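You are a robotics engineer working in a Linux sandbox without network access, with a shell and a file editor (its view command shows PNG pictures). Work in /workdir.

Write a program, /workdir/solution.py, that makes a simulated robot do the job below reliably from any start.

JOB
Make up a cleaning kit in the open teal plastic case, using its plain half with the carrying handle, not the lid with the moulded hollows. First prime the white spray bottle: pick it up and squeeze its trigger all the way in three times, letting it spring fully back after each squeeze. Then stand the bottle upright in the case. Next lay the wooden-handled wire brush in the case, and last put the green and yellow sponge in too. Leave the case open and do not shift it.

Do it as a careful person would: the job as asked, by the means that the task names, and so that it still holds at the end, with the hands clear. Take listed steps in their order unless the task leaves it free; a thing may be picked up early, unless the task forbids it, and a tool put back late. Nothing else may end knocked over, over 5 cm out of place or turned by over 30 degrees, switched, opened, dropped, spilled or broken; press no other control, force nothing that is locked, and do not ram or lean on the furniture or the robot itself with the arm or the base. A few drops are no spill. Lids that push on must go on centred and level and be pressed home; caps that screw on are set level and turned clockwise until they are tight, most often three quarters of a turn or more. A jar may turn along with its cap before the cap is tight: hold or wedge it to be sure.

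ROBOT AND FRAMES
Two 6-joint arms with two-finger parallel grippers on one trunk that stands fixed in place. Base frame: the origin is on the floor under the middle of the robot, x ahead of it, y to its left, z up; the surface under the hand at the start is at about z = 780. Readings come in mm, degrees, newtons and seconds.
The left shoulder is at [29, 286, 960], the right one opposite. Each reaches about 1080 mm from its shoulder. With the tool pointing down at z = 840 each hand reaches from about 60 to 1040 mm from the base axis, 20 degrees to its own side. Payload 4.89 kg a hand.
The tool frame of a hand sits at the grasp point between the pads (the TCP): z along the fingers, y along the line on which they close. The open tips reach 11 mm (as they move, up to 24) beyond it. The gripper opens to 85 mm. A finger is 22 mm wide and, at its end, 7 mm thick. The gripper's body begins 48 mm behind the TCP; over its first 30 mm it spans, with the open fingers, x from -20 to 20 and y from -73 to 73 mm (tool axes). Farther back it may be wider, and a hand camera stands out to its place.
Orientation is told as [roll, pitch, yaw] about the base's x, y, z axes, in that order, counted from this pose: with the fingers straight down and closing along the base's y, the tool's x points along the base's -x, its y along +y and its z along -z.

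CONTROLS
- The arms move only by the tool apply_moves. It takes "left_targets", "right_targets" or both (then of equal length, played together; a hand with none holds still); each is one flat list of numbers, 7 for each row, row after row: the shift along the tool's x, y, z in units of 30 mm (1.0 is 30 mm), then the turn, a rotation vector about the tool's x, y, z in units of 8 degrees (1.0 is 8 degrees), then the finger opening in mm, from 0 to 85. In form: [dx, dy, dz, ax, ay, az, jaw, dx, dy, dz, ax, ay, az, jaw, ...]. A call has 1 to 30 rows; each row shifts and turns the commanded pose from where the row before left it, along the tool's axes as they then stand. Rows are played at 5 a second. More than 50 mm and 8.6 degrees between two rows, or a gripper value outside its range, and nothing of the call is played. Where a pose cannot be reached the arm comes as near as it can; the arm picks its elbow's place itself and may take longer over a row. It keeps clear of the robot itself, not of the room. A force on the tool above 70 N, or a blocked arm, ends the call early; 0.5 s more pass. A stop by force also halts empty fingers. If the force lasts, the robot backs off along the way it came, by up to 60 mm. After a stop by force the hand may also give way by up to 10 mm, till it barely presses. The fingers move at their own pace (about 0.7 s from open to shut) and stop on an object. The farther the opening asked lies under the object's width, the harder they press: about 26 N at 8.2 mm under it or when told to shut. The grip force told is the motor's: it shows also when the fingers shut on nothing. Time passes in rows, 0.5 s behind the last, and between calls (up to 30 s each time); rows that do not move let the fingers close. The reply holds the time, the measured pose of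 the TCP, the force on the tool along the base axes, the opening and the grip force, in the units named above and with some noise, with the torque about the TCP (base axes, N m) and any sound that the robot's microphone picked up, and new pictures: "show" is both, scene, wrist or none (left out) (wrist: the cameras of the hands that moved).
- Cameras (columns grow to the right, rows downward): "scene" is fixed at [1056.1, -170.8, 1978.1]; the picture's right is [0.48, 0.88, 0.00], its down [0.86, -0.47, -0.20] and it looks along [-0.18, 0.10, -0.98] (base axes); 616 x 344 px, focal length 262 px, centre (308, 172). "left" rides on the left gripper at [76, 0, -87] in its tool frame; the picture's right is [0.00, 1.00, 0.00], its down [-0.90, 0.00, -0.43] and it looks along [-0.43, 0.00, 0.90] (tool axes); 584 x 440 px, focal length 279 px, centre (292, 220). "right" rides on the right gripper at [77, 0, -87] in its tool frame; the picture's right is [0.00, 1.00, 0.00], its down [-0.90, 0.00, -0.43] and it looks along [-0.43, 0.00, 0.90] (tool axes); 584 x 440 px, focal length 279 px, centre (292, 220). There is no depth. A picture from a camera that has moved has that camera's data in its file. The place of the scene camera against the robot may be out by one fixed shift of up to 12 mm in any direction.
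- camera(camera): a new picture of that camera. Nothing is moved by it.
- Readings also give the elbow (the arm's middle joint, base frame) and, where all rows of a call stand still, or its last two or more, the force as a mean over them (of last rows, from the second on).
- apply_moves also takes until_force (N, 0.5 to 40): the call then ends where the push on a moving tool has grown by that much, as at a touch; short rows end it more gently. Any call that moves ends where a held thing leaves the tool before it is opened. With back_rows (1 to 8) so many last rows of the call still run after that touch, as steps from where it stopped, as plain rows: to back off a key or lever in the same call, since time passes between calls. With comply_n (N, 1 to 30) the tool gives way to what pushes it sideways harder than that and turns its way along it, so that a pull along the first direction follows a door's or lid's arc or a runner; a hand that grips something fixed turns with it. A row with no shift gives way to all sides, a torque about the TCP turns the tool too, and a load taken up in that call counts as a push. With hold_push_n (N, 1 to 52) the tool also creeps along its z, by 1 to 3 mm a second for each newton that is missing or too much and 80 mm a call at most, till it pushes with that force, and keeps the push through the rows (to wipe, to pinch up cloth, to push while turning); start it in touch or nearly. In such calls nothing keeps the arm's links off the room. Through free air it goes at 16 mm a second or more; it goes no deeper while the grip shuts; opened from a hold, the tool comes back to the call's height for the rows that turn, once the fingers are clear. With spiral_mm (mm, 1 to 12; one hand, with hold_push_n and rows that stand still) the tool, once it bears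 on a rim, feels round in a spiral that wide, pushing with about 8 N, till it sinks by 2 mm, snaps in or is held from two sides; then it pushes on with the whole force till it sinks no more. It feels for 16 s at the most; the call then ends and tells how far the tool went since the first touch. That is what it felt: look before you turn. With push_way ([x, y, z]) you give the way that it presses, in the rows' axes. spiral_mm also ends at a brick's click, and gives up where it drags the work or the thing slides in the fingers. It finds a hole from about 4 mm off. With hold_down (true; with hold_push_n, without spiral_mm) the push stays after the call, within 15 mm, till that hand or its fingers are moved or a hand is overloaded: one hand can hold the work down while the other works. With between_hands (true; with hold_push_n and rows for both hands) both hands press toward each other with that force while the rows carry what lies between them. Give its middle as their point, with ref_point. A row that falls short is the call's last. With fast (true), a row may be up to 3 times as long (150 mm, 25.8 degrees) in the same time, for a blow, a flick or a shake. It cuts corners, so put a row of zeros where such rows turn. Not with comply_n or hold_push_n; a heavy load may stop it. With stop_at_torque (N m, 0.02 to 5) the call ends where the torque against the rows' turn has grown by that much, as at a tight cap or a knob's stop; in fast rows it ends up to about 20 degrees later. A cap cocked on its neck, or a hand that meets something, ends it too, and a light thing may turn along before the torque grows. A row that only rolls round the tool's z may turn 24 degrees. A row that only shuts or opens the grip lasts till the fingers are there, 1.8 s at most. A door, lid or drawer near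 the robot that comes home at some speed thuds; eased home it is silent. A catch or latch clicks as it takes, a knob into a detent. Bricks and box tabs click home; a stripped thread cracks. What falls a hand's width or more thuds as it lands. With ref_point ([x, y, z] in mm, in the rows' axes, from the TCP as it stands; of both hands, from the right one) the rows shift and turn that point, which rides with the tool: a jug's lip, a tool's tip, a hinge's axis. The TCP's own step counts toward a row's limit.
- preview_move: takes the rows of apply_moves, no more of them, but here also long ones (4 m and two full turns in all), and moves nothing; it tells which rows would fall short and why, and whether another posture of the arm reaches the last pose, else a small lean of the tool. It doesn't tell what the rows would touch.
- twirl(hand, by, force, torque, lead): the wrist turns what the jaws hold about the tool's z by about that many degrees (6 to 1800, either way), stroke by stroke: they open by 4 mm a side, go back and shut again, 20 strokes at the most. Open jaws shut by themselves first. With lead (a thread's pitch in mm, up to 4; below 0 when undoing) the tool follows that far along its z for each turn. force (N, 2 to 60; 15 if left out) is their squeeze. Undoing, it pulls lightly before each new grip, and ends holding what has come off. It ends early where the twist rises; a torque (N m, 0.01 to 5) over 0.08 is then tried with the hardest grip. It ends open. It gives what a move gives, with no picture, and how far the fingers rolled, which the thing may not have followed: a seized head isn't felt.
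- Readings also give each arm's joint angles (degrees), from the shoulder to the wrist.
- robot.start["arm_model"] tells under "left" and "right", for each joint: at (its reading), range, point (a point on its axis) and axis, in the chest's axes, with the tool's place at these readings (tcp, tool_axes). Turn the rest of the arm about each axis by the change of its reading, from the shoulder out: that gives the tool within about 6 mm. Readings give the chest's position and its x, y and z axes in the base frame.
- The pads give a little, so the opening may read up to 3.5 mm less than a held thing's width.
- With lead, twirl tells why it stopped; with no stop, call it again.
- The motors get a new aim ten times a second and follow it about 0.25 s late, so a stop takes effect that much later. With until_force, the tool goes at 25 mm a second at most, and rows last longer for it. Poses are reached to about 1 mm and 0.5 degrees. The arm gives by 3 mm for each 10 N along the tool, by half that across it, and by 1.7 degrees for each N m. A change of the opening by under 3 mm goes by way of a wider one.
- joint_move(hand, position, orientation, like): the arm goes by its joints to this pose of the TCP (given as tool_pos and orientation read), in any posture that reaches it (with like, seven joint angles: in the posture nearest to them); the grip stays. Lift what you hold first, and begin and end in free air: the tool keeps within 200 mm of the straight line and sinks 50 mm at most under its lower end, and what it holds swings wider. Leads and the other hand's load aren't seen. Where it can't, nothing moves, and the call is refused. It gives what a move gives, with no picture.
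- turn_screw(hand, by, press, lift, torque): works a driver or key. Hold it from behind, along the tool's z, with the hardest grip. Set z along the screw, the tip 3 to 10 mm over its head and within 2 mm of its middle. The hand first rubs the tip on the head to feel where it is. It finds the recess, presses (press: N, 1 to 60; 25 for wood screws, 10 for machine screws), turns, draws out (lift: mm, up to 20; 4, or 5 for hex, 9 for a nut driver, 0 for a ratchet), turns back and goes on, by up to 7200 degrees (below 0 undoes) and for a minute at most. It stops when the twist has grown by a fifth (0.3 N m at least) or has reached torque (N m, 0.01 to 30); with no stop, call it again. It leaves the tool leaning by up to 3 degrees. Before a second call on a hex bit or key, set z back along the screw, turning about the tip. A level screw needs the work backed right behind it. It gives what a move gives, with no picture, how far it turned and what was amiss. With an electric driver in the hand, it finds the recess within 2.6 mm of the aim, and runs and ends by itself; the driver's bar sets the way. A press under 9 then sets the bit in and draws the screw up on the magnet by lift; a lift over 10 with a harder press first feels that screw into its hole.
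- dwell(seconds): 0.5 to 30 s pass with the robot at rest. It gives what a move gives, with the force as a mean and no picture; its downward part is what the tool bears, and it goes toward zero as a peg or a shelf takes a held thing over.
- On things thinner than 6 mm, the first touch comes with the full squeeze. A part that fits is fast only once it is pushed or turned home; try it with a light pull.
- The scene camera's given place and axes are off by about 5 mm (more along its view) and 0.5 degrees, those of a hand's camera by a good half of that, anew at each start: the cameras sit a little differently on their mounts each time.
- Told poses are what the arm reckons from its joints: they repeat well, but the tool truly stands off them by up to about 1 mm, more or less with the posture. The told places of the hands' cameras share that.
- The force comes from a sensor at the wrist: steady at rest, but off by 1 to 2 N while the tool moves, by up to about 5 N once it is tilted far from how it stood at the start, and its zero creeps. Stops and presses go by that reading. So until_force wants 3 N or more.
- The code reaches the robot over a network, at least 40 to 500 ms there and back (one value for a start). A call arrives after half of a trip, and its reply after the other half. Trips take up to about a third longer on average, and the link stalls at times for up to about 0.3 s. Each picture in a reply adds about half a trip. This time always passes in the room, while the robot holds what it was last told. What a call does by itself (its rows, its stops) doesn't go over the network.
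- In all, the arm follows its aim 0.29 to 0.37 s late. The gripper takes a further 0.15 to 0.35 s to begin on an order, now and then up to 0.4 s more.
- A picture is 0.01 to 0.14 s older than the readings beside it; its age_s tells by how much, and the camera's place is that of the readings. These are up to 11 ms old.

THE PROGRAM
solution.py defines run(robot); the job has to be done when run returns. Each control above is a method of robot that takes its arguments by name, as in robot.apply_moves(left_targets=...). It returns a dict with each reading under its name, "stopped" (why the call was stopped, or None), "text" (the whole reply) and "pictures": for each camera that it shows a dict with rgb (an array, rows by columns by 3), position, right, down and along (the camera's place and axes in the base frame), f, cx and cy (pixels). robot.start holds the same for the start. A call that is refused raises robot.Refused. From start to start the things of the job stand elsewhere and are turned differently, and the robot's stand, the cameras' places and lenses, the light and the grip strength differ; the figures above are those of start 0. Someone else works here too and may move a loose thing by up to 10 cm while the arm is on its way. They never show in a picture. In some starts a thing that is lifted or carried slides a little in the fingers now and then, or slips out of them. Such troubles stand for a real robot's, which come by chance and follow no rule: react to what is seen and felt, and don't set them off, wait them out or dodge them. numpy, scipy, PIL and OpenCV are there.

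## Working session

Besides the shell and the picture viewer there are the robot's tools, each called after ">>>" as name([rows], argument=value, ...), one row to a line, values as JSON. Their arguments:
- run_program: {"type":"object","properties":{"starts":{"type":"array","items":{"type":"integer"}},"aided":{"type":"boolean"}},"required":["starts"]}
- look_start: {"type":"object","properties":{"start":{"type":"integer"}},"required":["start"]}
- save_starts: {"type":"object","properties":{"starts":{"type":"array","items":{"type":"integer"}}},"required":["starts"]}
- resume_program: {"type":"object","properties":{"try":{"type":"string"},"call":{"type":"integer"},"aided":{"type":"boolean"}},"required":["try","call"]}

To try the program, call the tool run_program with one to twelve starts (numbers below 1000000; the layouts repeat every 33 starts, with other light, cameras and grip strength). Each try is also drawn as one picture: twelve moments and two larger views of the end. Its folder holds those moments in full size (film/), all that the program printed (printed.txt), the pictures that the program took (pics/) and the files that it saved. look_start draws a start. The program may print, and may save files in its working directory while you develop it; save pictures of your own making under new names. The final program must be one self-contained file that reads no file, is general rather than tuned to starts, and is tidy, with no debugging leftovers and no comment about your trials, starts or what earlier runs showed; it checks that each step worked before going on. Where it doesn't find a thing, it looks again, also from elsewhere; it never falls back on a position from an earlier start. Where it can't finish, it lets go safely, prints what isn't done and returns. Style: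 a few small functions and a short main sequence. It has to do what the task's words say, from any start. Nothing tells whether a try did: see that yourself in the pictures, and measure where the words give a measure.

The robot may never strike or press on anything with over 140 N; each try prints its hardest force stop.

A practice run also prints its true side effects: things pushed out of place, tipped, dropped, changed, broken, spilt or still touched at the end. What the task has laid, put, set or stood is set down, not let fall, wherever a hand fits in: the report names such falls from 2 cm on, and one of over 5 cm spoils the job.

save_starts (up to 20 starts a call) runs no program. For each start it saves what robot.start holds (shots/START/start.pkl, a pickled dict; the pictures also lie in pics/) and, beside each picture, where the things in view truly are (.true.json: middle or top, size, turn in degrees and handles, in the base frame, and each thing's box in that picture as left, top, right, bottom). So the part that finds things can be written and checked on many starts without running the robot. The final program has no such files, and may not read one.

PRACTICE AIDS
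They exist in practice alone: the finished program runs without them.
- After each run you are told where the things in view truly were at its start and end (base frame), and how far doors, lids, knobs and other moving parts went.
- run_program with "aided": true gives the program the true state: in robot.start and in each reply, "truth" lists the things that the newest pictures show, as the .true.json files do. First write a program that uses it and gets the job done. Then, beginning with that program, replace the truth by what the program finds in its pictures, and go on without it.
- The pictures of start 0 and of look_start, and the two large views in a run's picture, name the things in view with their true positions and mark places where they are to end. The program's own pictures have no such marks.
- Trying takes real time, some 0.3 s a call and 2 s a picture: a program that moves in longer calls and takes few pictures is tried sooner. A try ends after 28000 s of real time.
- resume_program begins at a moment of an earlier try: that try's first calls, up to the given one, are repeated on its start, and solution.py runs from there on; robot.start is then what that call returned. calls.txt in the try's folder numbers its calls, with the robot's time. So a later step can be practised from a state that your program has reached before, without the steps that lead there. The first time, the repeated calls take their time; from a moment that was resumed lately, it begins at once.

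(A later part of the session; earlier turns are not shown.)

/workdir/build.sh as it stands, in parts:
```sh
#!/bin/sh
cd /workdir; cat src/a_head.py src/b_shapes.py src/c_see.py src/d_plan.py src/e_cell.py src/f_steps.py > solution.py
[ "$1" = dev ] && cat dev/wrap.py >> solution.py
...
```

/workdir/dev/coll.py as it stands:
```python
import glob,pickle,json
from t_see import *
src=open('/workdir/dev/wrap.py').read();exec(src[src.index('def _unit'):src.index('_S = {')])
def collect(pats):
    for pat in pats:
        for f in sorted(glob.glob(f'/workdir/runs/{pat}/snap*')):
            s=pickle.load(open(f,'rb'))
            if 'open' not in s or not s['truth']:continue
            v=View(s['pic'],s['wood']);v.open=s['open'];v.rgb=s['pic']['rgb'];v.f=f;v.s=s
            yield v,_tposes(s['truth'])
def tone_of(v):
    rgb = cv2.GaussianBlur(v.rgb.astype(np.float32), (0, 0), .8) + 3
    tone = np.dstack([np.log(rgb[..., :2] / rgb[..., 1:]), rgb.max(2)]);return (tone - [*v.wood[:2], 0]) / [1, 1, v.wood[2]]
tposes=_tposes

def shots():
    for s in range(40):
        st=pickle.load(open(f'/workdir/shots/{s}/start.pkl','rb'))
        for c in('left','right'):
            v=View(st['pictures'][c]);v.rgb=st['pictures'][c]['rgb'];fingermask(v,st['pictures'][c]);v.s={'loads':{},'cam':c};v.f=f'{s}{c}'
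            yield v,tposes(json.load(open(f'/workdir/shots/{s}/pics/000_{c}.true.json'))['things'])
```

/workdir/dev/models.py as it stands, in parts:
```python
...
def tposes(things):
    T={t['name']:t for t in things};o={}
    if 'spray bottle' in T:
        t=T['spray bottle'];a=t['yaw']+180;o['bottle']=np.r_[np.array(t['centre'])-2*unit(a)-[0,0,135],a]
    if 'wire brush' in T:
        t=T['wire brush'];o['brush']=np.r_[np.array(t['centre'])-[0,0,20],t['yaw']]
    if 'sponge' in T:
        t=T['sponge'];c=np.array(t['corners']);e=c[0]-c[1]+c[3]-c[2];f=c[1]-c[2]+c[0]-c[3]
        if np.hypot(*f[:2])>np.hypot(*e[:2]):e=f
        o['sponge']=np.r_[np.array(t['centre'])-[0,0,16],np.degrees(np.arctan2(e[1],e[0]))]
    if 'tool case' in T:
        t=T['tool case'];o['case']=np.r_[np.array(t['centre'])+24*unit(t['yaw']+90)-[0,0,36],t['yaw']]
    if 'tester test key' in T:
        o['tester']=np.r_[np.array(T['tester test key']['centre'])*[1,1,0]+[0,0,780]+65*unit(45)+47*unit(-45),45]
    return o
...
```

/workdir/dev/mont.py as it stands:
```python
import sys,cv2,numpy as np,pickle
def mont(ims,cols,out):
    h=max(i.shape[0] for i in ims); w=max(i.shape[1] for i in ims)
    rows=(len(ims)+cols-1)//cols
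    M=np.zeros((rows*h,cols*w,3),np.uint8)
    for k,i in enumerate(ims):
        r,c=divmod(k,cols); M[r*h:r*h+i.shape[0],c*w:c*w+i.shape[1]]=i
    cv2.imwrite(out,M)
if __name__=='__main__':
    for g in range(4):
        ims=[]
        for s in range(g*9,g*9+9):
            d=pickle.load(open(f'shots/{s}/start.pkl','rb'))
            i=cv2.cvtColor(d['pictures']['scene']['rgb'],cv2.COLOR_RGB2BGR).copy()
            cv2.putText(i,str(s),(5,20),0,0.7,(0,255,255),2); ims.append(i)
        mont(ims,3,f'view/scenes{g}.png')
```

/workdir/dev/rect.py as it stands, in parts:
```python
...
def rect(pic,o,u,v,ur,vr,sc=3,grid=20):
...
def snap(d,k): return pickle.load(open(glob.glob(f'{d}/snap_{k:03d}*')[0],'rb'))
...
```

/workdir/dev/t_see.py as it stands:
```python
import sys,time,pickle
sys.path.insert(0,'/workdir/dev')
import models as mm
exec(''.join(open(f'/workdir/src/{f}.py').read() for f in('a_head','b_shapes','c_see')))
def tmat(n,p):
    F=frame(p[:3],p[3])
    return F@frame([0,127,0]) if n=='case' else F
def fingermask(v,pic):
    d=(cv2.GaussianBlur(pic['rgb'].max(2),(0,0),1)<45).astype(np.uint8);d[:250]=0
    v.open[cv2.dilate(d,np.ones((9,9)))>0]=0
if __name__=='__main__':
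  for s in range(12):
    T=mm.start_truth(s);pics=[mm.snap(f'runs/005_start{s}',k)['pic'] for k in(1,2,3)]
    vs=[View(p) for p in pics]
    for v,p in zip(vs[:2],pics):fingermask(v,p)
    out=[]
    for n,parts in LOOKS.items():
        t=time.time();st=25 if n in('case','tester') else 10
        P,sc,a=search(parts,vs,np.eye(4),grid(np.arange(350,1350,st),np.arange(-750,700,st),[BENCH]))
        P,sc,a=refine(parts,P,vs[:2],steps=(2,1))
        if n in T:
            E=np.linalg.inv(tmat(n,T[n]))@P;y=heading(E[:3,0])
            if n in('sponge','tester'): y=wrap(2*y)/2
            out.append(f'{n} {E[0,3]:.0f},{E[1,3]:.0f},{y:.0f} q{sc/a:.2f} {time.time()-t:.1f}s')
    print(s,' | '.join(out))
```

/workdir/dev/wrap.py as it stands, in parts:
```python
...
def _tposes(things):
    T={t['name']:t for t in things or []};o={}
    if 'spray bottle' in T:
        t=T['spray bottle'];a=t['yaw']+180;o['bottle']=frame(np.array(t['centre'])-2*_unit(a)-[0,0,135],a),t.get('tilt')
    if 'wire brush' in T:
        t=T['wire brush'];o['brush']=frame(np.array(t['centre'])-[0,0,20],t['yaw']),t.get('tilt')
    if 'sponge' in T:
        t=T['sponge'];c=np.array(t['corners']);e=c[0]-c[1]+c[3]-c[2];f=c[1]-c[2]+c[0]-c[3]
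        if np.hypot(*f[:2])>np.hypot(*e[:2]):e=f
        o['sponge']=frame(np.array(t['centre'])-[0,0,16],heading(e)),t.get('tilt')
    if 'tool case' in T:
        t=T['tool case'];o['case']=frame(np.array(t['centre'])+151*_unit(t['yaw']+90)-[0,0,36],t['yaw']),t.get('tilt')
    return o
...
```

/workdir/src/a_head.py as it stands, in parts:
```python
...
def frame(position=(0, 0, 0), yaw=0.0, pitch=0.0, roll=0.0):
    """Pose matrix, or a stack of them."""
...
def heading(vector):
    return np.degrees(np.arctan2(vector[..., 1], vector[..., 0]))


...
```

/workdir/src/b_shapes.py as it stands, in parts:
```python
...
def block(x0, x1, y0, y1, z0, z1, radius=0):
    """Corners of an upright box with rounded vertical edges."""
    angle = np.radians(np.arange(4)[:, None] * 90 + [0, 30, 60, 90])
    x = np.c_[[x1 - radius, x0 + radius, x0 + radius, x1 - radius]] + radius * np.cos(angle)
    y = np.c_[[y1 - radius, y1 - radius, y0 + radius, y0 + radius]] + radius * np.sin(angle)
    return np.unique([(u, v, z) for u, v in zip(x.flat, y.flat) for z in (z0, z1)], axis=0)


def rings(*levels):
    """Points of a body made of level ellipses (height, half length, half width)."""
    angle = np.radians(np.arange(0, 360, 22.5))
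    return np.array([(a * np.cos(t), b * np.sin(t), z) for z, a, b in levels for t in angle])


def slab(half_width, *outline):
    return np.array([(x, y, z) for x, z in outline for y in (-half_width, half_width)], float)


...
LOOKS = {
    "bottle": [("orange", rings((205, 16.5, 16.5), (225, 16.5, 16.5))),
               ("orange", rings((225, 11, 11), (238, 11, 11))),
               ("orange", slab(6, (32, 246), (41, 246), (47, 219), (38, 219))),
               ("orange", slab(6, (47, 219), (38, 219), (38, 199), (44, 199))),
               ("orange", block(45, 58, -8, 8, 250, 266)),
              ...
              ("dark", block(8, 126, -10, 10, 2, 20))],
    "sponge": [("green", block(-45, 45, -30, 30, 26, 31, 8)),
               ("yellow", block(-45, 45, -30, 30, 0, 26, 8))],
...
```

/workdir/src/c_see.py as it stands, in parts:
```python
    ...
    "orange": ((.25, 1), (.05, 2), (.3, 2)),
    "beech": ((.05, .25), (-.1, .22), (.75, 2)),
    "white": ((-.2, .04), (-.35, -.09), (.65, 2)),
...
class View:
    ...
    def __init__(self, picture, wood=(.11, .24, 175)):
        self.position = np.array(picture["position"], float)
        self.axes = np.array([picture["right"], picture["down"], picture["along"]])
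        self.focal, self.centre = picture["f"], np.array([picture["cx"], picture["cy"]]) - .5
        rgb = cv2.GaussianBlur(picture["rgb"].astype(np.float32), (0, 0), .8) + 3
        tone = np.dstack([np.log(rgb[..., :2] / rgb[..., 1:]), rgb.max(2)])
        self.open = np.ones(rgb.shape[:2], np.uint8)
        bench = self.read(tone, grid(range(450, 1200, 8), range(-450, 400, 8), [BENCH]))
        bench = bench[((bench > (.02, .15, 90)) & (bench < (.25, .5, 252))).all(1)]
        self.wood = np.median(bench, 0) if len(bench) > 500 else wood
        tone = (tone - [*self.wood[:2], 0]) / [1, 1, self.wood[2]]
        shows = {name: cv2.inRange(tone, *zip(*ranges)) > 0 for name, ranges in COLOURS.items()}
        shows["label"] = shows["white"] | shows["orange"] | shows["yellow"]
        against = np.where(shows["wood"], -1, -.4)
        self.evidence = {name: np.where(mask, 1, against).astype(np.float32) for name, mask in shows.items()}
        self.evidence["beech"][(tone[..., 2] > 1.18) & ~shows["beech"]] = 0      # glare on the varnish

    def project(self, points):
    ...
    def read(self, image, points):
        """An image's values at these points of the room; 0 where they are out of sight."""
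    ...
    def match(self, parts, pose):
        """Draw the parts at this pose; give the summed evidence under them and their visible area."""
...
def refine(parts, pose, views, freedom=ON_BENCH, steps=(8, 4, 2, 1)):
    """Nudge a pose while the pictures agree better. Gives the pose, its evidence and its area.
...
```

View /workdir/view/a.png

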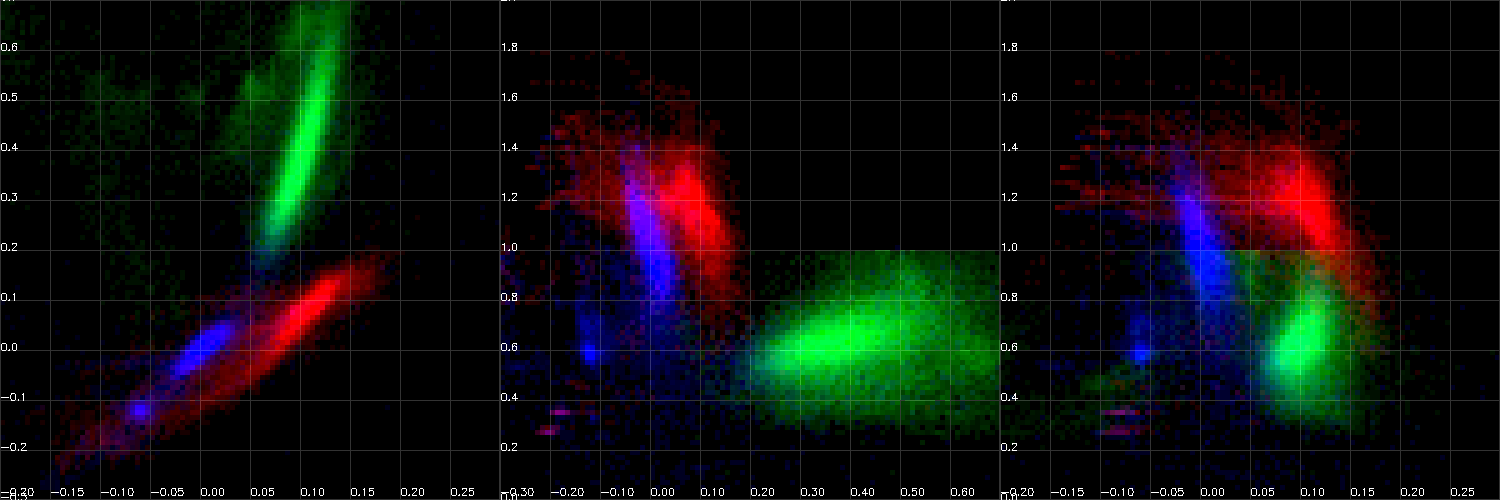

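```bash
cd /workdir; python3 - <<'E'
p='src/c_see.py';s=open(p).read()
s=s.replace('"beech": ((.05, .25), (-.1, .22), (.75, 2)),','"beech": ((-.01, .25), (-.15, .3), (.45, 2)),')
s=s.replace('''        shows["label"] =''','''        pinkish = tone[..., 0] - .55 * tone[..., 1] > .035      # this sets the brush's beech off from the bench
        shows["beech"] &= pinkish
        shows["wood"] &= ~pinkish
        shows["label"] =''')
s=s.replace('''        self.evidence["beech"][(tone[..., 2] > 1.18) & ~shows["beech"]] = 0      # glare on the varnish
''','''        glare = (tone[..., 2] > 1.25) | (rgb.max(2) > 248)
        self.evidence["beech"][glare & ~shows["beech"]] = 0
''')
open(p,'w').write(s)
E
cat > dev/t_dims3.py <<'E'
from coll import *
import sys
name=sys.argv[1];keep={'brush':('beech','dark'),'bottle':('orange','white','label')}[name]
V=[]
for v,T in collect(['007*','010*']):
    if v.s['cam']=='scene' or name not in T or T[name][1]!=0 or v.s['loads']:continue
    if np.linalg.norm(v.position-T[name][0][:3,3])>600 or v.match(LOOKS[name],T[name][0])[1]<3000:continue
    v.evidence={c:v.evidence[c] for c in keep};V.append((v,T[name][0]))
print(len(V))
def opt(f,q,steps=(2,1)):
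    q=np.array(q,float);w=[1/v.match(f(q),P)[1] for v,P in V];sc=lambda q:sum(v.match(f(q),P)[0]*k for (v,P),k in zip(V,w))/len(V)
    best=sc(q);print(best)
    for st in steps:
        for it in range(5):
            b0=best
            for i in range(len(q)):
                for d in(st,-st):
                    r=q.copy();r[i]+=d;x=sc(r)
                    if x>best+2e-4:best,q=x,r
            if b0==best:break
    print(name,q.astype(int).tolist(),best)
    E=np.array([(lambda D:[*D[:2,3],heading(D[:3,0])])(np.linalg.inv(P)@refine(f(q),P@frame([4,-4,0],3),[v])[0]) for v,P in V]);print(E.mean(0).round(1),E.std(0).round(1),abs(E).max(0).round(1))
if name=='brush':opt(lambda q:[("beech", block(q[0],q[1],-q[2],q[2],q[3],q[4],min(12,q[2]))),("beech", block(q[5],q[0]+12,-q[6],q[6],q[7],q[8],min(9,q[6]))),("dark", block(8, 126, -10, 10, 2, 20))],[-3,133,14,25,35,-133,10,28,36])
else:opt(lambda q:[("orange", rings((q[0],q[2],q[2]), (q[1],q[2],q[2]))),
               ("orange", rings((q[1], 11, 11), (238, 11, 11))),
               ("orange", slab(6, (32, 246), (41, 246), (47, 219), (38, 219))),
               ("orange", slab(6, (47, 219), (38, 219), (38, 199), (44, 199))),
               ("orange", block(q[3],q[4],-q[5],q[5],q[6],q[7])),
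               ("white", slab(q[8], (q[9],q[10]), (q[11],q[12]), (q[13],q[14]), (q[3],q[15]), (q[3], q[16]), (q[17],q[18]))),
               ("white", rings((178, 13.5, 13.5), (205, 13.5, 13.5))),
               ("white", rings((150, q[19],q[20]), (178, 14, 14))),
               ("white", rings((88, q[21],q[22]), (105, q[23],q[24]), (150, q[19],q[20]))),
               ("label", rings((0, q[25],q[26]), (88, q[21],q[22])))],[205,225,16.5,45,58,8,250,266,12,-42,228,-35,261,-25,267,270,248,-36,225,26,19,53,29,51,27,52,28])
E
python3 dev/t_dims3.py brush & python3 dev/t_dims3.py bottle; wait
cat > dev/t_r.py <<'E'
from coll import *
from rect import rect
from mont import mont
a=[]
for r,k in(('010_start6',7),('010_start6',9),('007_start0',6)):
    s=mm.snap('/workdir/runs/'+r,k);P,t=tposes(s['truth'])['bottle'];print(t)
    a.append(rect(s['pic'],P[:3,3],P[:3,0],P[:3,2],(-70,70),(60,280),4,10))
mont(a,3,'/workdir/view/a.png')
E
python3 dev/t_r.py
```

```text
31
0.8349015706832588
brush [-5, 131, 14, 25, 35, -135, 10, 28, 38] 0.8391940653834825
[-1.3 -0.1  0. ] [1.8 1.5 0.4] [5.  3.9 1.3]
49
0.6603221727428832
bottle [205, 225, 14, 43, 56, 7, 256, 266, 12, -38, 228, -31, 259, -23, 265, 269, 250, -38, 229, 30, 21, 57, 31, 56, 29, 42, 24] 0.6979404448963963
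[ 1.6 -0.5  0.3] [3.6 3.  6.9] [ 9.3 11.5 26.4]
0
0
0
```

View /workdir/view/a.png

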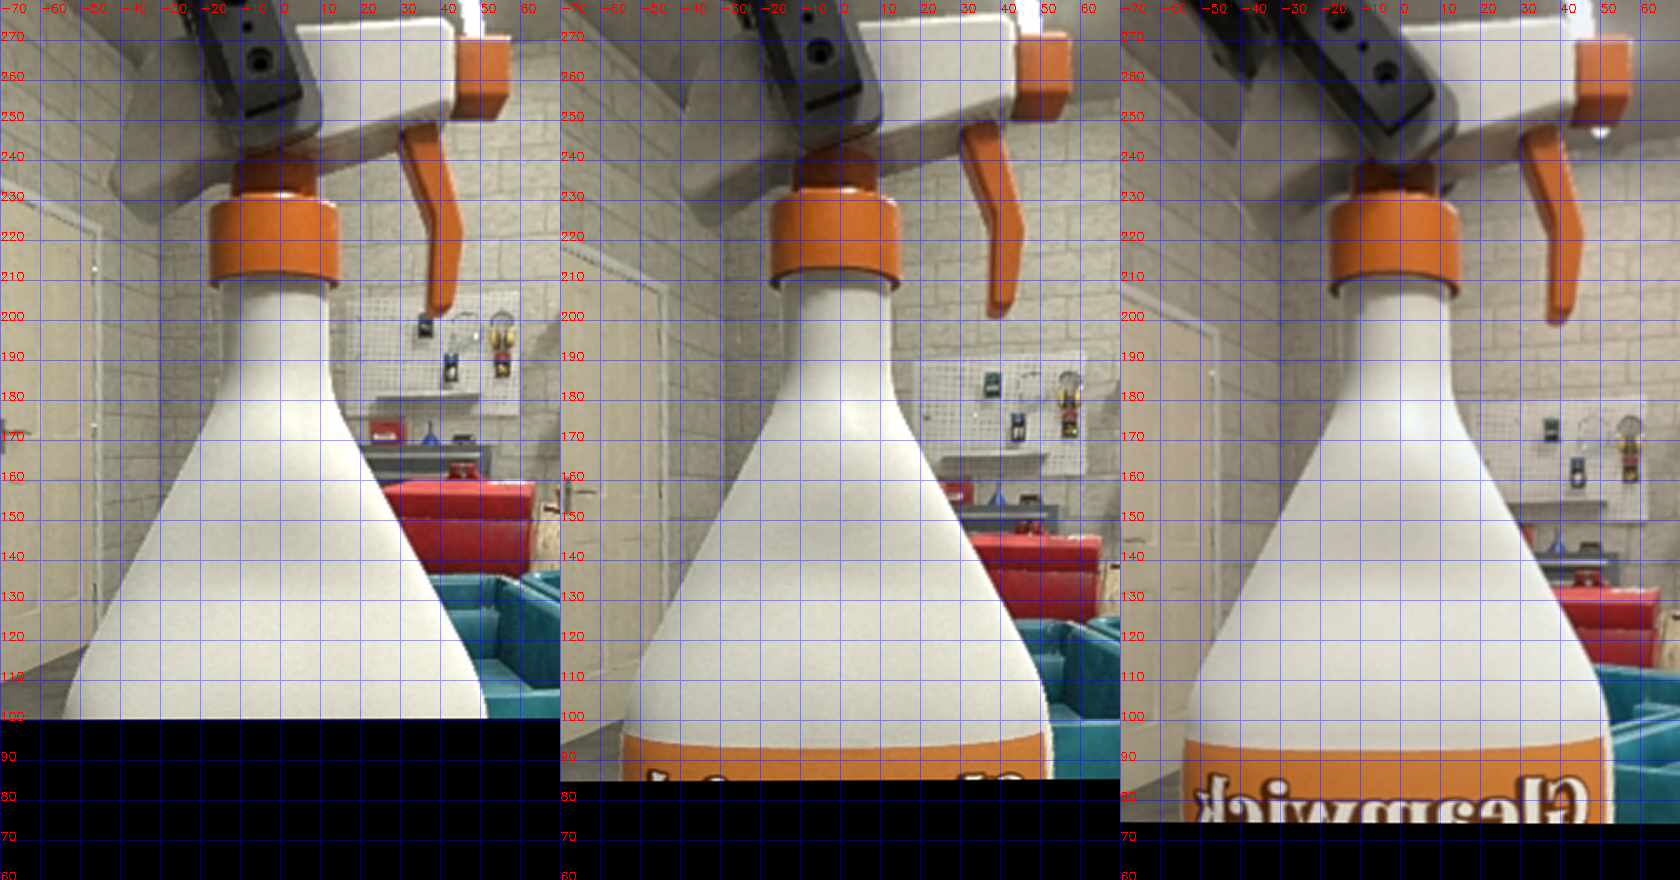

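```bash
cd /workdir; sed -i "s/-2\*_unit(a)/-3.5*_unit(a)/" dev/wrap.py; sed -i "s/-2\*unit(a)/-3.5*unit(a)/" dev/models.py; python3 - <<'E'
p='src/b_shapes.py';s=open(p).read()
a=s.index('    "bottle": [');b=s.index('    "sponge": [')
s=s[:a]+'''    "bottle": [("orange", rings((208, 16.5, 16.5), (228, 16.5, 16.5))),
               ("orange", rings((228, 10.5, 10.5), (239, 10.5, 10.5))),
               ("orange", slab(5, (32, 245), (40, 248), (47, 221), (40, 221))),
               ("orange", slab(5, (47, 221), (40, 221), (38, 201), (44, 201))),
               ("orange", block(45, 58, -7.5, 7.5, 253, 268)),
               ("white", slab(12, (-39, 230), (-31, 259), (-22, 266), (44, 270), (44, 252), (-34, 227))),
               ("white", rings((180, 13.5, 13.5), (208, 13.5, 13.5))),
               ("white", rings((150, 30, 20), (180, 14, 14))),
               ("white", rings((96, 53, 29), (110, 52, 28), (150, 30, 20))),
               ("label", rings((0, 50, 27), (96, 53, 29)))],
    "brush": [("beech", block(-5, 132, -14, 14, 25, 35, 12)),
              ("beech", block(-135, 5, -10, 10, 28, 37, 9)),
              ("dark", block(8, 126, -10, 10, 2, 20))],
'''+s[b:]
open(p,'w').write(s)
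E
cat > dev/t_fit.py <<'E'
from coll import *
import sys
name=sys.argv[1]
for v,T in collect(sys.argv[2:]):
    if v.s['cam']=='scene' or name not in T:continue
    P,t=T[name]
    if v.s['loads']:
        if name=='bottle' and v.s['cam']=='left' and 'right' in v.s['loads']:
            Q,e,a=refine(LOOKS[name][:5],P@frame([4,0,-4]),[v],np.eye(6)[[0,2,4]],(4,2,1,.5));D=np.linalg.inv(P@frame([0,0,135]))@Q@frame([0,0,135])
            print(v.f[14:-4],'HELD',D[:3,3].round(1),'pitch %.1f'%-np.degrees(np.arcsin(Q[2,0])),t,'q%.2f'%(e/a),a)
        continue
    if t or np.linalg.norm(v.position-P[:3,3])>430:continue
    Q,e,a=refine(LOOKS[name],P@frame([4,-4,0],3),[v]);D=np.linalg.inv(P)@Q
    print(v.f[14:-4],D[:2,3].round(1),heading(D[:3,0]).round(1),'q%.2f'%(e/max(a,1)),a)
E
python3 dev/t_fit.py bottle '007*' '010*'
```

```text
007_start0/snap_005_right [-2.8  0. ] 0.0 q0.89 10541.0
007_start0/snap_006_left HELD [-4.8 -0.   2.7] pitch 3.1 0 q0.60 6876.0
007_start0/snap_007_left HELD [-4.7  0.   3. ] pitch 1.5 2 q0.62 6999.0
007_start0/snap_008_left HELD [-4.9  0.   2.4] pitch 0.8 3 q0.60 6990.0
007_start0/snap_009_left HELD [-3.7 -0.   1.9] pitch -0.8 3 q0.60 7026.0
007_start0/snap_010_right [0.4 0.4] 0.9 q0.89 11134.0
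007_start0/snap_014_right [6.1 2.2] -4.2 q0.22 15957.0
007_start1/snap_006_left HELD [-3.7 -0.   4.2] pitch 3.1 0 q0.50 6525.0
007_start1/snap_007_left HELD [-4.8  0.   3.7] pitch 3.1 1 q0.56 6753.0
007_start1/snap_008_left HELD [-4.  -0.   2.3] pitch 2.3 1 q0.53 6744.0
007_start1/snap_009_left HELD [-4.3  0.   3.6] pitch 1.5 2 q0.53 6690.0
007_start1/snap_014_right [ 1. -5.] -2.1 q0.33 10188.0
007_start2/snap_005_left [1.5 0.7] 1.3 q0.81 23222.0
007_start3/snap_005_right [-1.5 -0. ] 0.9 q0.86 10695.0
007_start3/snap_006_left HELD [-2.1 -0.   1.1] pitch 0.8 1 q0.55 7155.0
007_start3/snap_007_left HELD [-2.5 -0.   2.5] pitch 1.5 1 q0.56 6990.0
010_start2/snap_005_left [3.7 0.7] 1.3 q0.88 18258.0
010_start2/snap_008_left [-1.9  1.3] 0.5 q0.83 11068.0
010_start2/snap_009_right [-1.9 -0.9] -0.4 q0.89 10953.0
010_start2/snap_015_right [-1.9 -0.9] 0.5 q0.89 10772.0
010_start2/snap_017_left HELD [-0.3 -0.   3. ] pitch 4.6 2 q0.56 7440.0
010_start2/snap_018_left HELD [-2.3  0.   2.9] pitch 4.6 1 q0.56 7413.0
010_start2/snap_019_left HELD [-1.6 -0.   2.6] pitch 3.8 1 q0.55 7383.0
010_start2/snap_020_left HELD [-1.3 -0.   1.8] pitch 3.1 0 q0.54 7509.0
010_start2/snap_025_right [-0.9 -1.4] -0.8 q0.87 11299.0
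010_start2/snap_032_right [-1.  -1.9] 0.0 q0.85 13538.0
010_start2/snap_035_right [-1.9 -1.4] -0.8 q0.91 14118.0
010_start2/snap_043_right [ 3.9 -3.1] 4.3 q0.24 15049.0
010_start2/snap_047_right [-1.4 -0.4] 1.3 q0.75 20186.0
010_start3/snap_005_right [-1.6 -0.3] 0.5 q0.85 10614.0
010_start3/snap_007_left HELD [-2.   0.   0.7] pitch 0.0 2 q0.58 6966.0
010_start3/snap_008_left HELD [-2.6 -0.   1.4] pitch 0.0 3 q0.62 7074.0
010_start3/snap_009_left HELD [-2.8 -0.   0.9] pitch -0.8 3 q0.61 7188.0
010_start3/snap_010_left HELD [-2.6  0.   1.1] pitch -1.5 4 q0.60 7107.0
010_start3/snap_012_right [-2.1 -0.7] 0.0 q0.84 9968.0
010_start3/snap_013_right [ 4. -4.] 3.0 q0.00 0.0
010_start4/snap_005_right [2.9 2.6] 6.8 q0.92 10701.0
010_start4/snap_007_left HELD [-3.2  0.   2.9] pitch 9.2 6 q0.63 7881.0
010_start4/snap_008_left HELD [-1.7  0.   2.4] pitch 5.4 3 q0.62 7701.0
010_start4/snap_013_right [-1.8  0.8] 1.3 q0.87 10426.0
010_start4/snap_018_right [-1.6  0.7] 0.5 q0.84 10730.0
010_start4/snap_020_left HELD [-3.5 -0.   3.8] pitch 10.0 7 q0.61 7698.0
010_start4/snap_021_left HELD [-2.6  0.   2.8] pitch 6.9 4 q0.59 7461.0
010_start4/snap_022_left HELD [-3.1 -0.   3.3] pitch 5.4 2 q0.59 7632.0
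010_start6/snap_005_right [-1.6 -0.2] 0.0 q0.93 11628.0
010_start6/snap_007_left HELD [-4.  -0.   3.3] pitch 2.3 0 q0.62 7800.0
010_start6/snap_008_left HELD [-2.7  0.   3. ] pitch 1.5 0 q0.60 7467.0
010_start6/snap_009_left HELD [-3.5  0.   3.3] pitch 2.3 0 q0.59 7356.0
010_start6/snap_010_left HELD [-2.2  0.   3. ] pitch 1.5 0 q0.61 7452.0
010_start6/snap_012_right [-2.   0.2] -0.8 q0.86 10184.0
010_start6/snap_031_right [ 2.5 16.4] -19.9 q0.36 12503.0
010_start6/snap_032_right [ 4. -4.] 3.0 q0.00 0.0
010_start7/snap_009_right [-2.5 -0.1] 1.3 q0.88 10763.0
010_start7/snap_011_left HELD [-1.7 -0.   2.8] pitch 3.1 1 q0.65 7755.0
010_start7/snap_012_left HELD [-0.9 -0.   2.2] pitch 0.8 1 q0.64 7704.0
010_start7/snap_013_left HELD [-1.8  0.   1.1] pitch -0.8 3 q0.63 7878.0
010_start7/snap_014_left HELD [-1.   0.   1.4] pitch -2.3 4 q0.64 7878.0
010_start7/snap_031_right [ 24.2 -32.7] 9.4 q0.71 6125.0
010_start7/snap_036_right [ 21.9 -26.7] 14.9 q0.74 5905.0
010_start7/snap_041_right [ 28.9 -39. ] 12.8 q0.69 5566.0
010_start7/snap_044_right [ 4. -4.] 3.0 q0.00 0.0
010_start7/snap_045_right [ 4. -4.] 3.0 q0.00 0.0
```

```bash
cd /workdir && cat src/a_head* src/b_shapes* src/c_see*
```

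```text
"""Prime the spray bottle, then pack bottle, wire brush and sponge into the teal case.

Things are found by fitting coloured shape models to the pictures. The right hand packs the
case; what it cannot take suitably where it stands is first set down at a free spot of the
bench. The left hand squeezes the trigger while the right hand holds the bottle.

Units are mm and degrees. A thing's pose is a 4 x 4 matrix. A hand's pose is (x, y, z, heading,
tilt): the fingers close along a level line and lean from straight down towards the heading.
"""
from itertools import product

import cv2
import numpy as np
from scipy.ndimage import map_coordinates
from scipy.spatial.distance import cdist
from scipy.spatial.transform import Rotation

BENCH = 780.0
SIDE = {"left": 1, "right": -1}


# ---------------------------------------------------------------- geometry

def frame(position=(0, 0, 0), yaw=0.0, pitch=0.0, roll=0.0):
    """Pose matrix, or a stack of them."""
    position = np.asarray(position, float)
    angles = np.stack(np.broadcast_arrays(roll, pitch, yaw, position[..., 0])[:3], -1)
    pose = np.zeros(angles.shape[:-1] + (4, 4))
    turns = Rotation.from_euler("xyz", angles.reshape(-1, 3), degrees=True).as_matrix()
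    pose[..., :3, :3] = turns.reshape(angles.shape + (3,))
    pose[..., :3, 3], pose[..., 3, 3] = position, 1
    return pose


def apply(pose, points):
    return np.asarray(points) @ np.swapaxes(pose[..., :3, :3], -1, -2) + pose[..., None, :3, 3]


def heading(vector):
    return np.degrees(np.arctan2(vector[..., 1], vector[..., 0]))


def wrap(angle):
    return (angle + 180) % 360 - 180


def grid(*axes):
    return np.stack(np.meshgrid(*axes, indexing="ij"), -1).reshape(-1, len(axes)).astype(float)


# ---------------------------------------------------------------- shapes of the things

def block(x0, x1, y0, y1, z0, z1, radius=0):
    """Corners of an upright box with rounded vertical edges."""
    angle = np.radians(np.arange(4)[:, None] * 90 + [0, 30, 60, 90])
    x = np.c_[[x1 - radius, x0 + radius, x0 + radius, x1 - radius]] + radius * np.cos(angle)
    y = np.c_[[y1 - radius, y1 - radius, y0 + radius, y0 + radius]] + radius * np.sin(angle)
    return np.unique([(u, v, z) for u, v in zip(x.flat, y.flat) for z in (z0, z1)], axis=0)


def rings(*levels):
    """Points of a body made of level ellipses (height, half length, half width)."""
    angle = np.radians(np.arange(0, 360, 22.5))
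    return np.array([(a * np.cos(t), b * np.sin(t), z) for z, a, b in levels for t in angle])


def slab(half_width, *outline):
    return np.array([(x, y, z) for x, z in outline for y in (-half_width, half_width)], float)


# What each thing looks like: convex parts (colour, corners); the first part is the easiest to spot.
# The bottle's x is its nozzle, the brush's x its head; the case's origin is under its hinge.
LOOKS = {
    "bottle": [("orange", rings((208, 16.5, 16.5), (228, 16.5, 16.5))),
               ("orange", rings((228, 10.5, 10.5), (239, 10.5, 10.5))),
               ("orange", slab(5, (32, 245), (40, 248), (47, 221), (40, 221))),
               ("orange", slab(5, (47, 221), (40, 221), (38, 201), (44, 201))),
               ("orange", block(45, 58, -7.5, 7.5, 253, 268)),
               ("white", slab(12, (-39, 230), (-31, 259), (-22, 266), (44, 270), (44, 252), (-34, 227))),
               ("white", rings((180, 13.5, 13.5), (208, 13.5, 13.5))),
               ("white", rings((150, 30, 20), (180, 14, 14))),
               ("white", rings((96, 53, 29), (110, 52, 28), (150, 30, 20))),
               ("label", rings((0, 50, 27), (96, 53, 29)))],
    "brush": [("beech", block(-5, 132, -14, 14, 25, 35, 12)),
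              ("beech", block(-135, 5, -10, 10, 28, 37, 9)),
              ("dark", block(8, 126, -10, 10, 2, 20))],
    "sponge": [("green", block(-45, 45, -30, 30, 26, 31, 8)),
               ("yellow", block(-45, 45, -30, 30, 0, 26, 8))],
    "case": [("teal", block(-179, 179, -253, 0, 16, 69, 27)),
             ("teal", block(-176, 176, 0, 258, 25, 90, 27)),
             ("teal", block(-55, 55, -288, -272, 45, 53, 3)),
             ("pale teal", block(-100, 100, -165, -65, 40, 40)),
             ("deep teal", block(-100, 100, 65, 165, 50, 50))],
    "tester": [("slate", block(-145, 145, -94, 94, 70, 72))],
}


# ---------------------------------------------------------------- seeing

# Ranges of log(red / green), log(green / blue) and brightness, all relative to the bench's wood.
COLOURS = {
    "wood": ((-.06, .05), (-.09, .14), (.45, 2)),
    "teal": ((-9, -.25), (-.55, -.12), (.15, 2)),
    "pale teal": ((-.72, -.2), (-.55, -.12), (.15, 2)),
    "deep teal": ((-9, -.72), (-.55, -.12), (.15, 2)),
    "green": ((-1, -.25), (0, .5), (.2, 1.1)),
    "yellow": ((-.2, .2), (.25, 2), (.3, 2)),
    "orange": ((.25, 1), (.05, 2), (.3, 2)),
    "beech": ((-.01, .25), (-.15, .3), (.45, 2)),
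    "white": ((-.2, .04), (-.35, -.09), (.65, 2)),
    "slate": ((-.25, -.08), (-.36, -.16), (.3, .8)),
    "dark": ((-.2, .2), (-.15, .4), (0, .55)),
}
WEIGHT = {"orange": 3}                  # nothing else here is orange, while much is pale


class View:
    """A picture as evidence: for each colour 1 where it shows, below 0 where not, 0 where hidden."""

    def __init__(self, picture, wood=(.11, .24, 175)):
        self.position = np.array(picture["position"], float)
        self.axes = np.array([picture["right"], picture["down"], picture["along"]])
        self.focal, self.centre = picture["f"], np.array([picture["cx"], picture["cy"]]) - .5
        rgb = cv2.GaussianBlur(picture["rgb"].astype(np.float32), (0, 0), .8) + 3
        tone = np.dstack([np.log(rgb[..., :2] / rgb[..., 1:]), rgb.max(2)])
        self.open = np.ones(rgb.shape[:2], np.uint8)
        bench = self.read(tone, grid(range(450, 1200, 8), range(-450, 400, 8), [BENCH]))
        bench = bench[((bench > (.02, .15, 90)) & (bench < (.25, .5, 252))).all(1)]
        self.wood = np.median(bench, 0) if len(bench) > 500 else wood
        tone = (tone - [*self.wood[:2], 0]) / [1, 1, self.wood[2]]
        shows = {name: cv2.inRange(tone, *zip(*ranges)) > 0 for name, ranges in COLOURS.items()}
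        pinkish = tone[..., 0] - .55 * tone[..., 1] > .035      # this sets the brush's beech off from the bench
        shows["beech"] &= pinkish
        shows["wood"] &= ~pinkish
        shows["label"] = shows["white"] | shows["orange"] | shows["yellow"]
        against = np.where(shows["wood"], -1, -.4)
        self.evidence = {name: np.where(mask, 1, against).astype(np.float32) for name, mask in shows.items()}
        glare = (tone[..., 2] > 1.25) | (rgb.max(2) > 248)
        self.evidence["beech"][glare & ~shows["beech"]] = 0

    def project(self, points):
        """Pixels and depths of points."""
        local = (points - self.position) @ self.axes.T
        return self.centre + self.focal * local[..., :2] / np.maximum(local[..., 2:], 1), local[..., 2]

    def hide(self, balls):
        """Ignore what lies behind these balls (x, y, z, radius)."""
        for pixel, depth, radius in zip(*self.project(balls[:, :3]), balls[:, 3]):
            if depth > 1.5 * radius:
                cv2.circle(self.open, np.int32(pixel).tolist(), int(self.focal * radius / depth), 0, -1)

    def read(self, image, points):
        """An image's values at these points of the room; 0 where they are out of sight."""
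        pixel, depth = self.project(points)
        last = np.array(self.open.shape[::-1]) - 1
        column, row = np.moveaxis(np.clip(pixel + .5, 0, last).astype(int), -1, 0)
        seen = (depth > 20) & ((pixel >= 0) & (pixel <= last)).all(-1) & (self.open[row, column] > 0)
        values = image[row, column]
        values[~seen] = 0
        return values

    def sample(self, colour, points):
        return self.read(self.evidence[colour], points)

    def match(self, parts, pose):
        """Draw the parts at this pose; give the summed evidence under them and their visible area."""
        drawn = []
        for colour, corners in parts:
            pixel, depth = self.project(apply(pose, corners))
            if depth.min() > 15:
                drawn.append((np.ptp(corners[:, 2]) == 0, -depth.mean(), colour, pixel))
        if not drawn:
            return 0.0, 0.0
        pixels = np.vstack([part[3] for part in drawn])
        low, high = np.clip([pixels.min(0), pixels.max(0) + 2], 0, self.open.shape[::-1]).astype(int)
        if (high <= low).any():
            return 0.0, 0.0
        window = np.s_[low[1]:high[1], low[0]:high[0]]
        colours = list({part[2] for part in drawn})
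        canvas = np.zeros_like(self.open[window])
        for _, _, colour, pixel in sorted(drawn, key=lambda part: part[:2]):
            outline = cv2.convexHull(np.int32(16 * (pixel - low) + .5))
            cv2.fillConvexPoly(canvas, outline, colours.index(colour) + 1, shift=4)
        canvas *= self.open[window]
        under = {colour: self.evidence[colour][window][canvas == k + 1] for k, colour in enumerate(colours)}
        return sum(WEIGHT.get(colour, 1) * np.array([seen.sum(), seen.size]) for colour, seen in under.items())


ON_BENCH = np.array([[1, 0, 0, 0, 0, 0], [0, 1, 0, 0, 0, 0], [0, 0, 0, 0, 0, 1]])


def refine(parts, pose, views, freedom=ON_BENCH, steps=(8, 4, 2, 1)):
    """Nudge a pose while the pictures agree better. Gives the pose, its evidence and its area.

    Each row of `freedom` is a shift along and a turn about the thing's own axes."""
    def rate(trial):
        return np.sum([view.match(parts, trial) for view in views], 0)

    corners = np.vstack([part[1] for part in parts])
    middle = (corners.min(0) + corners.max(0)) / 2
    degrees_per_mm = 2 * np.degrees(1 / np.ptp(corners, axis=0).max())
    ways = [np.array(mix) @ freedom for mix in product((0, 1, -1), repeat=len(freedom))
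            if 0 < np.count_nonzero(mix) <= 2]
    best = rate(pose)
    for step in steps:
        nudges = [frame(middle + step * way[:3], *(step * degrees_per_mm * way[:2:-1])) @ frame(-middle)
                  for way in ways]
        for _ in range(20):
            before = best[0]
            for nudge in nudges:
                rating = rate(pose @ nudge)
                if rating[0] > best[0]:
                    pose, best = pose @ nudge, rating
            if best[0] == before:
                break
    return pose, *best


def search(parts, views, rest, spots):
    """The best fit of a thing lying as `rest` says, at any of these spots and turned any way."""
    probes = [(colour, apply(rest, .3 * corners.mean(0) + .7 * corners[::1 + len(corners) // 7]))
              for colour, corners in parts]
    middle = probes[0][1].mean(0)
    shown = np.max([view.sample(parts[0][0], spots + [0, 0, middle[2]]) for view in views], 0) > 0
    poses = frame(spots[shown][:, None], np.arange(0, 360, 10)).reshape(-1, 4, 4) @ frame(-middle * [1, 1, 0])
    votes = sum(view.sample(colour, apply(poses, points)).sum(-1) for view in views for colour, points in probes)
    fits = [(None, -np.inf, 0)]
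    for _ in range(3 if len(poses) else 0):
        seed = poses[votes.argmax()]
        fits += [refine(parts, seed @ frame(yaw=turn) @ rest, views, steps=(12, 6, 3)) for turn in (0, 180)]
        votes[np.linalg.norm(poses[:, :3] - seed[:3], axis=1) @ [60, 0, 0, 1] < 50] = -np.inf
    return max(fits, key=lambda fit: fit[1])


def camera_error(picture, pose):
    """How far a hand camera sits from its told place (tool axes), read off the open fingertips."""
    edges = np.array([((-6.4, 42, 10.45), (6.4, 42, 10.45), (0, -.7, 0)),       # from, to, way to the bright side
                      ((9.4, 43, 10.45), (9.4, 47, 10.45), (0, 0, 1)),
                      ((-9.4, 42, 7.45), (-9.4, 42, -20), (0, -.7, 0)),
                      ((9.4, 50, 8.45), (9.4, 50, 2.45), (0, .7, .3))])
    edges = np.vstack([edges, edges * [1, -1, 1]])
    errors = grid(*[np.arange(-8, 8.1, .5)] * 3)
    light = np.log(cv2.GaussianBlur(picture["rgb"].max(2).astype(np.float32), (0, 0), .8) + 20)
    view, sides = View(picture), []
    for side in (1, -1):
        points = (np.linspace(edges[:, 0], edges[:, 1], 8) + side * edges[:, 2]).reshape(-1, 3)
        pixels = view.project(apply(pose, errors[:, None] + points))[0]
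        sides.append(map_coordinates(light, np.moveaxis(pixels, -1, 0)[::-1], order=1))
    return errors[np.clip(sides[0] - sides[1], -.2, .9).mean(1).argmax()]
```

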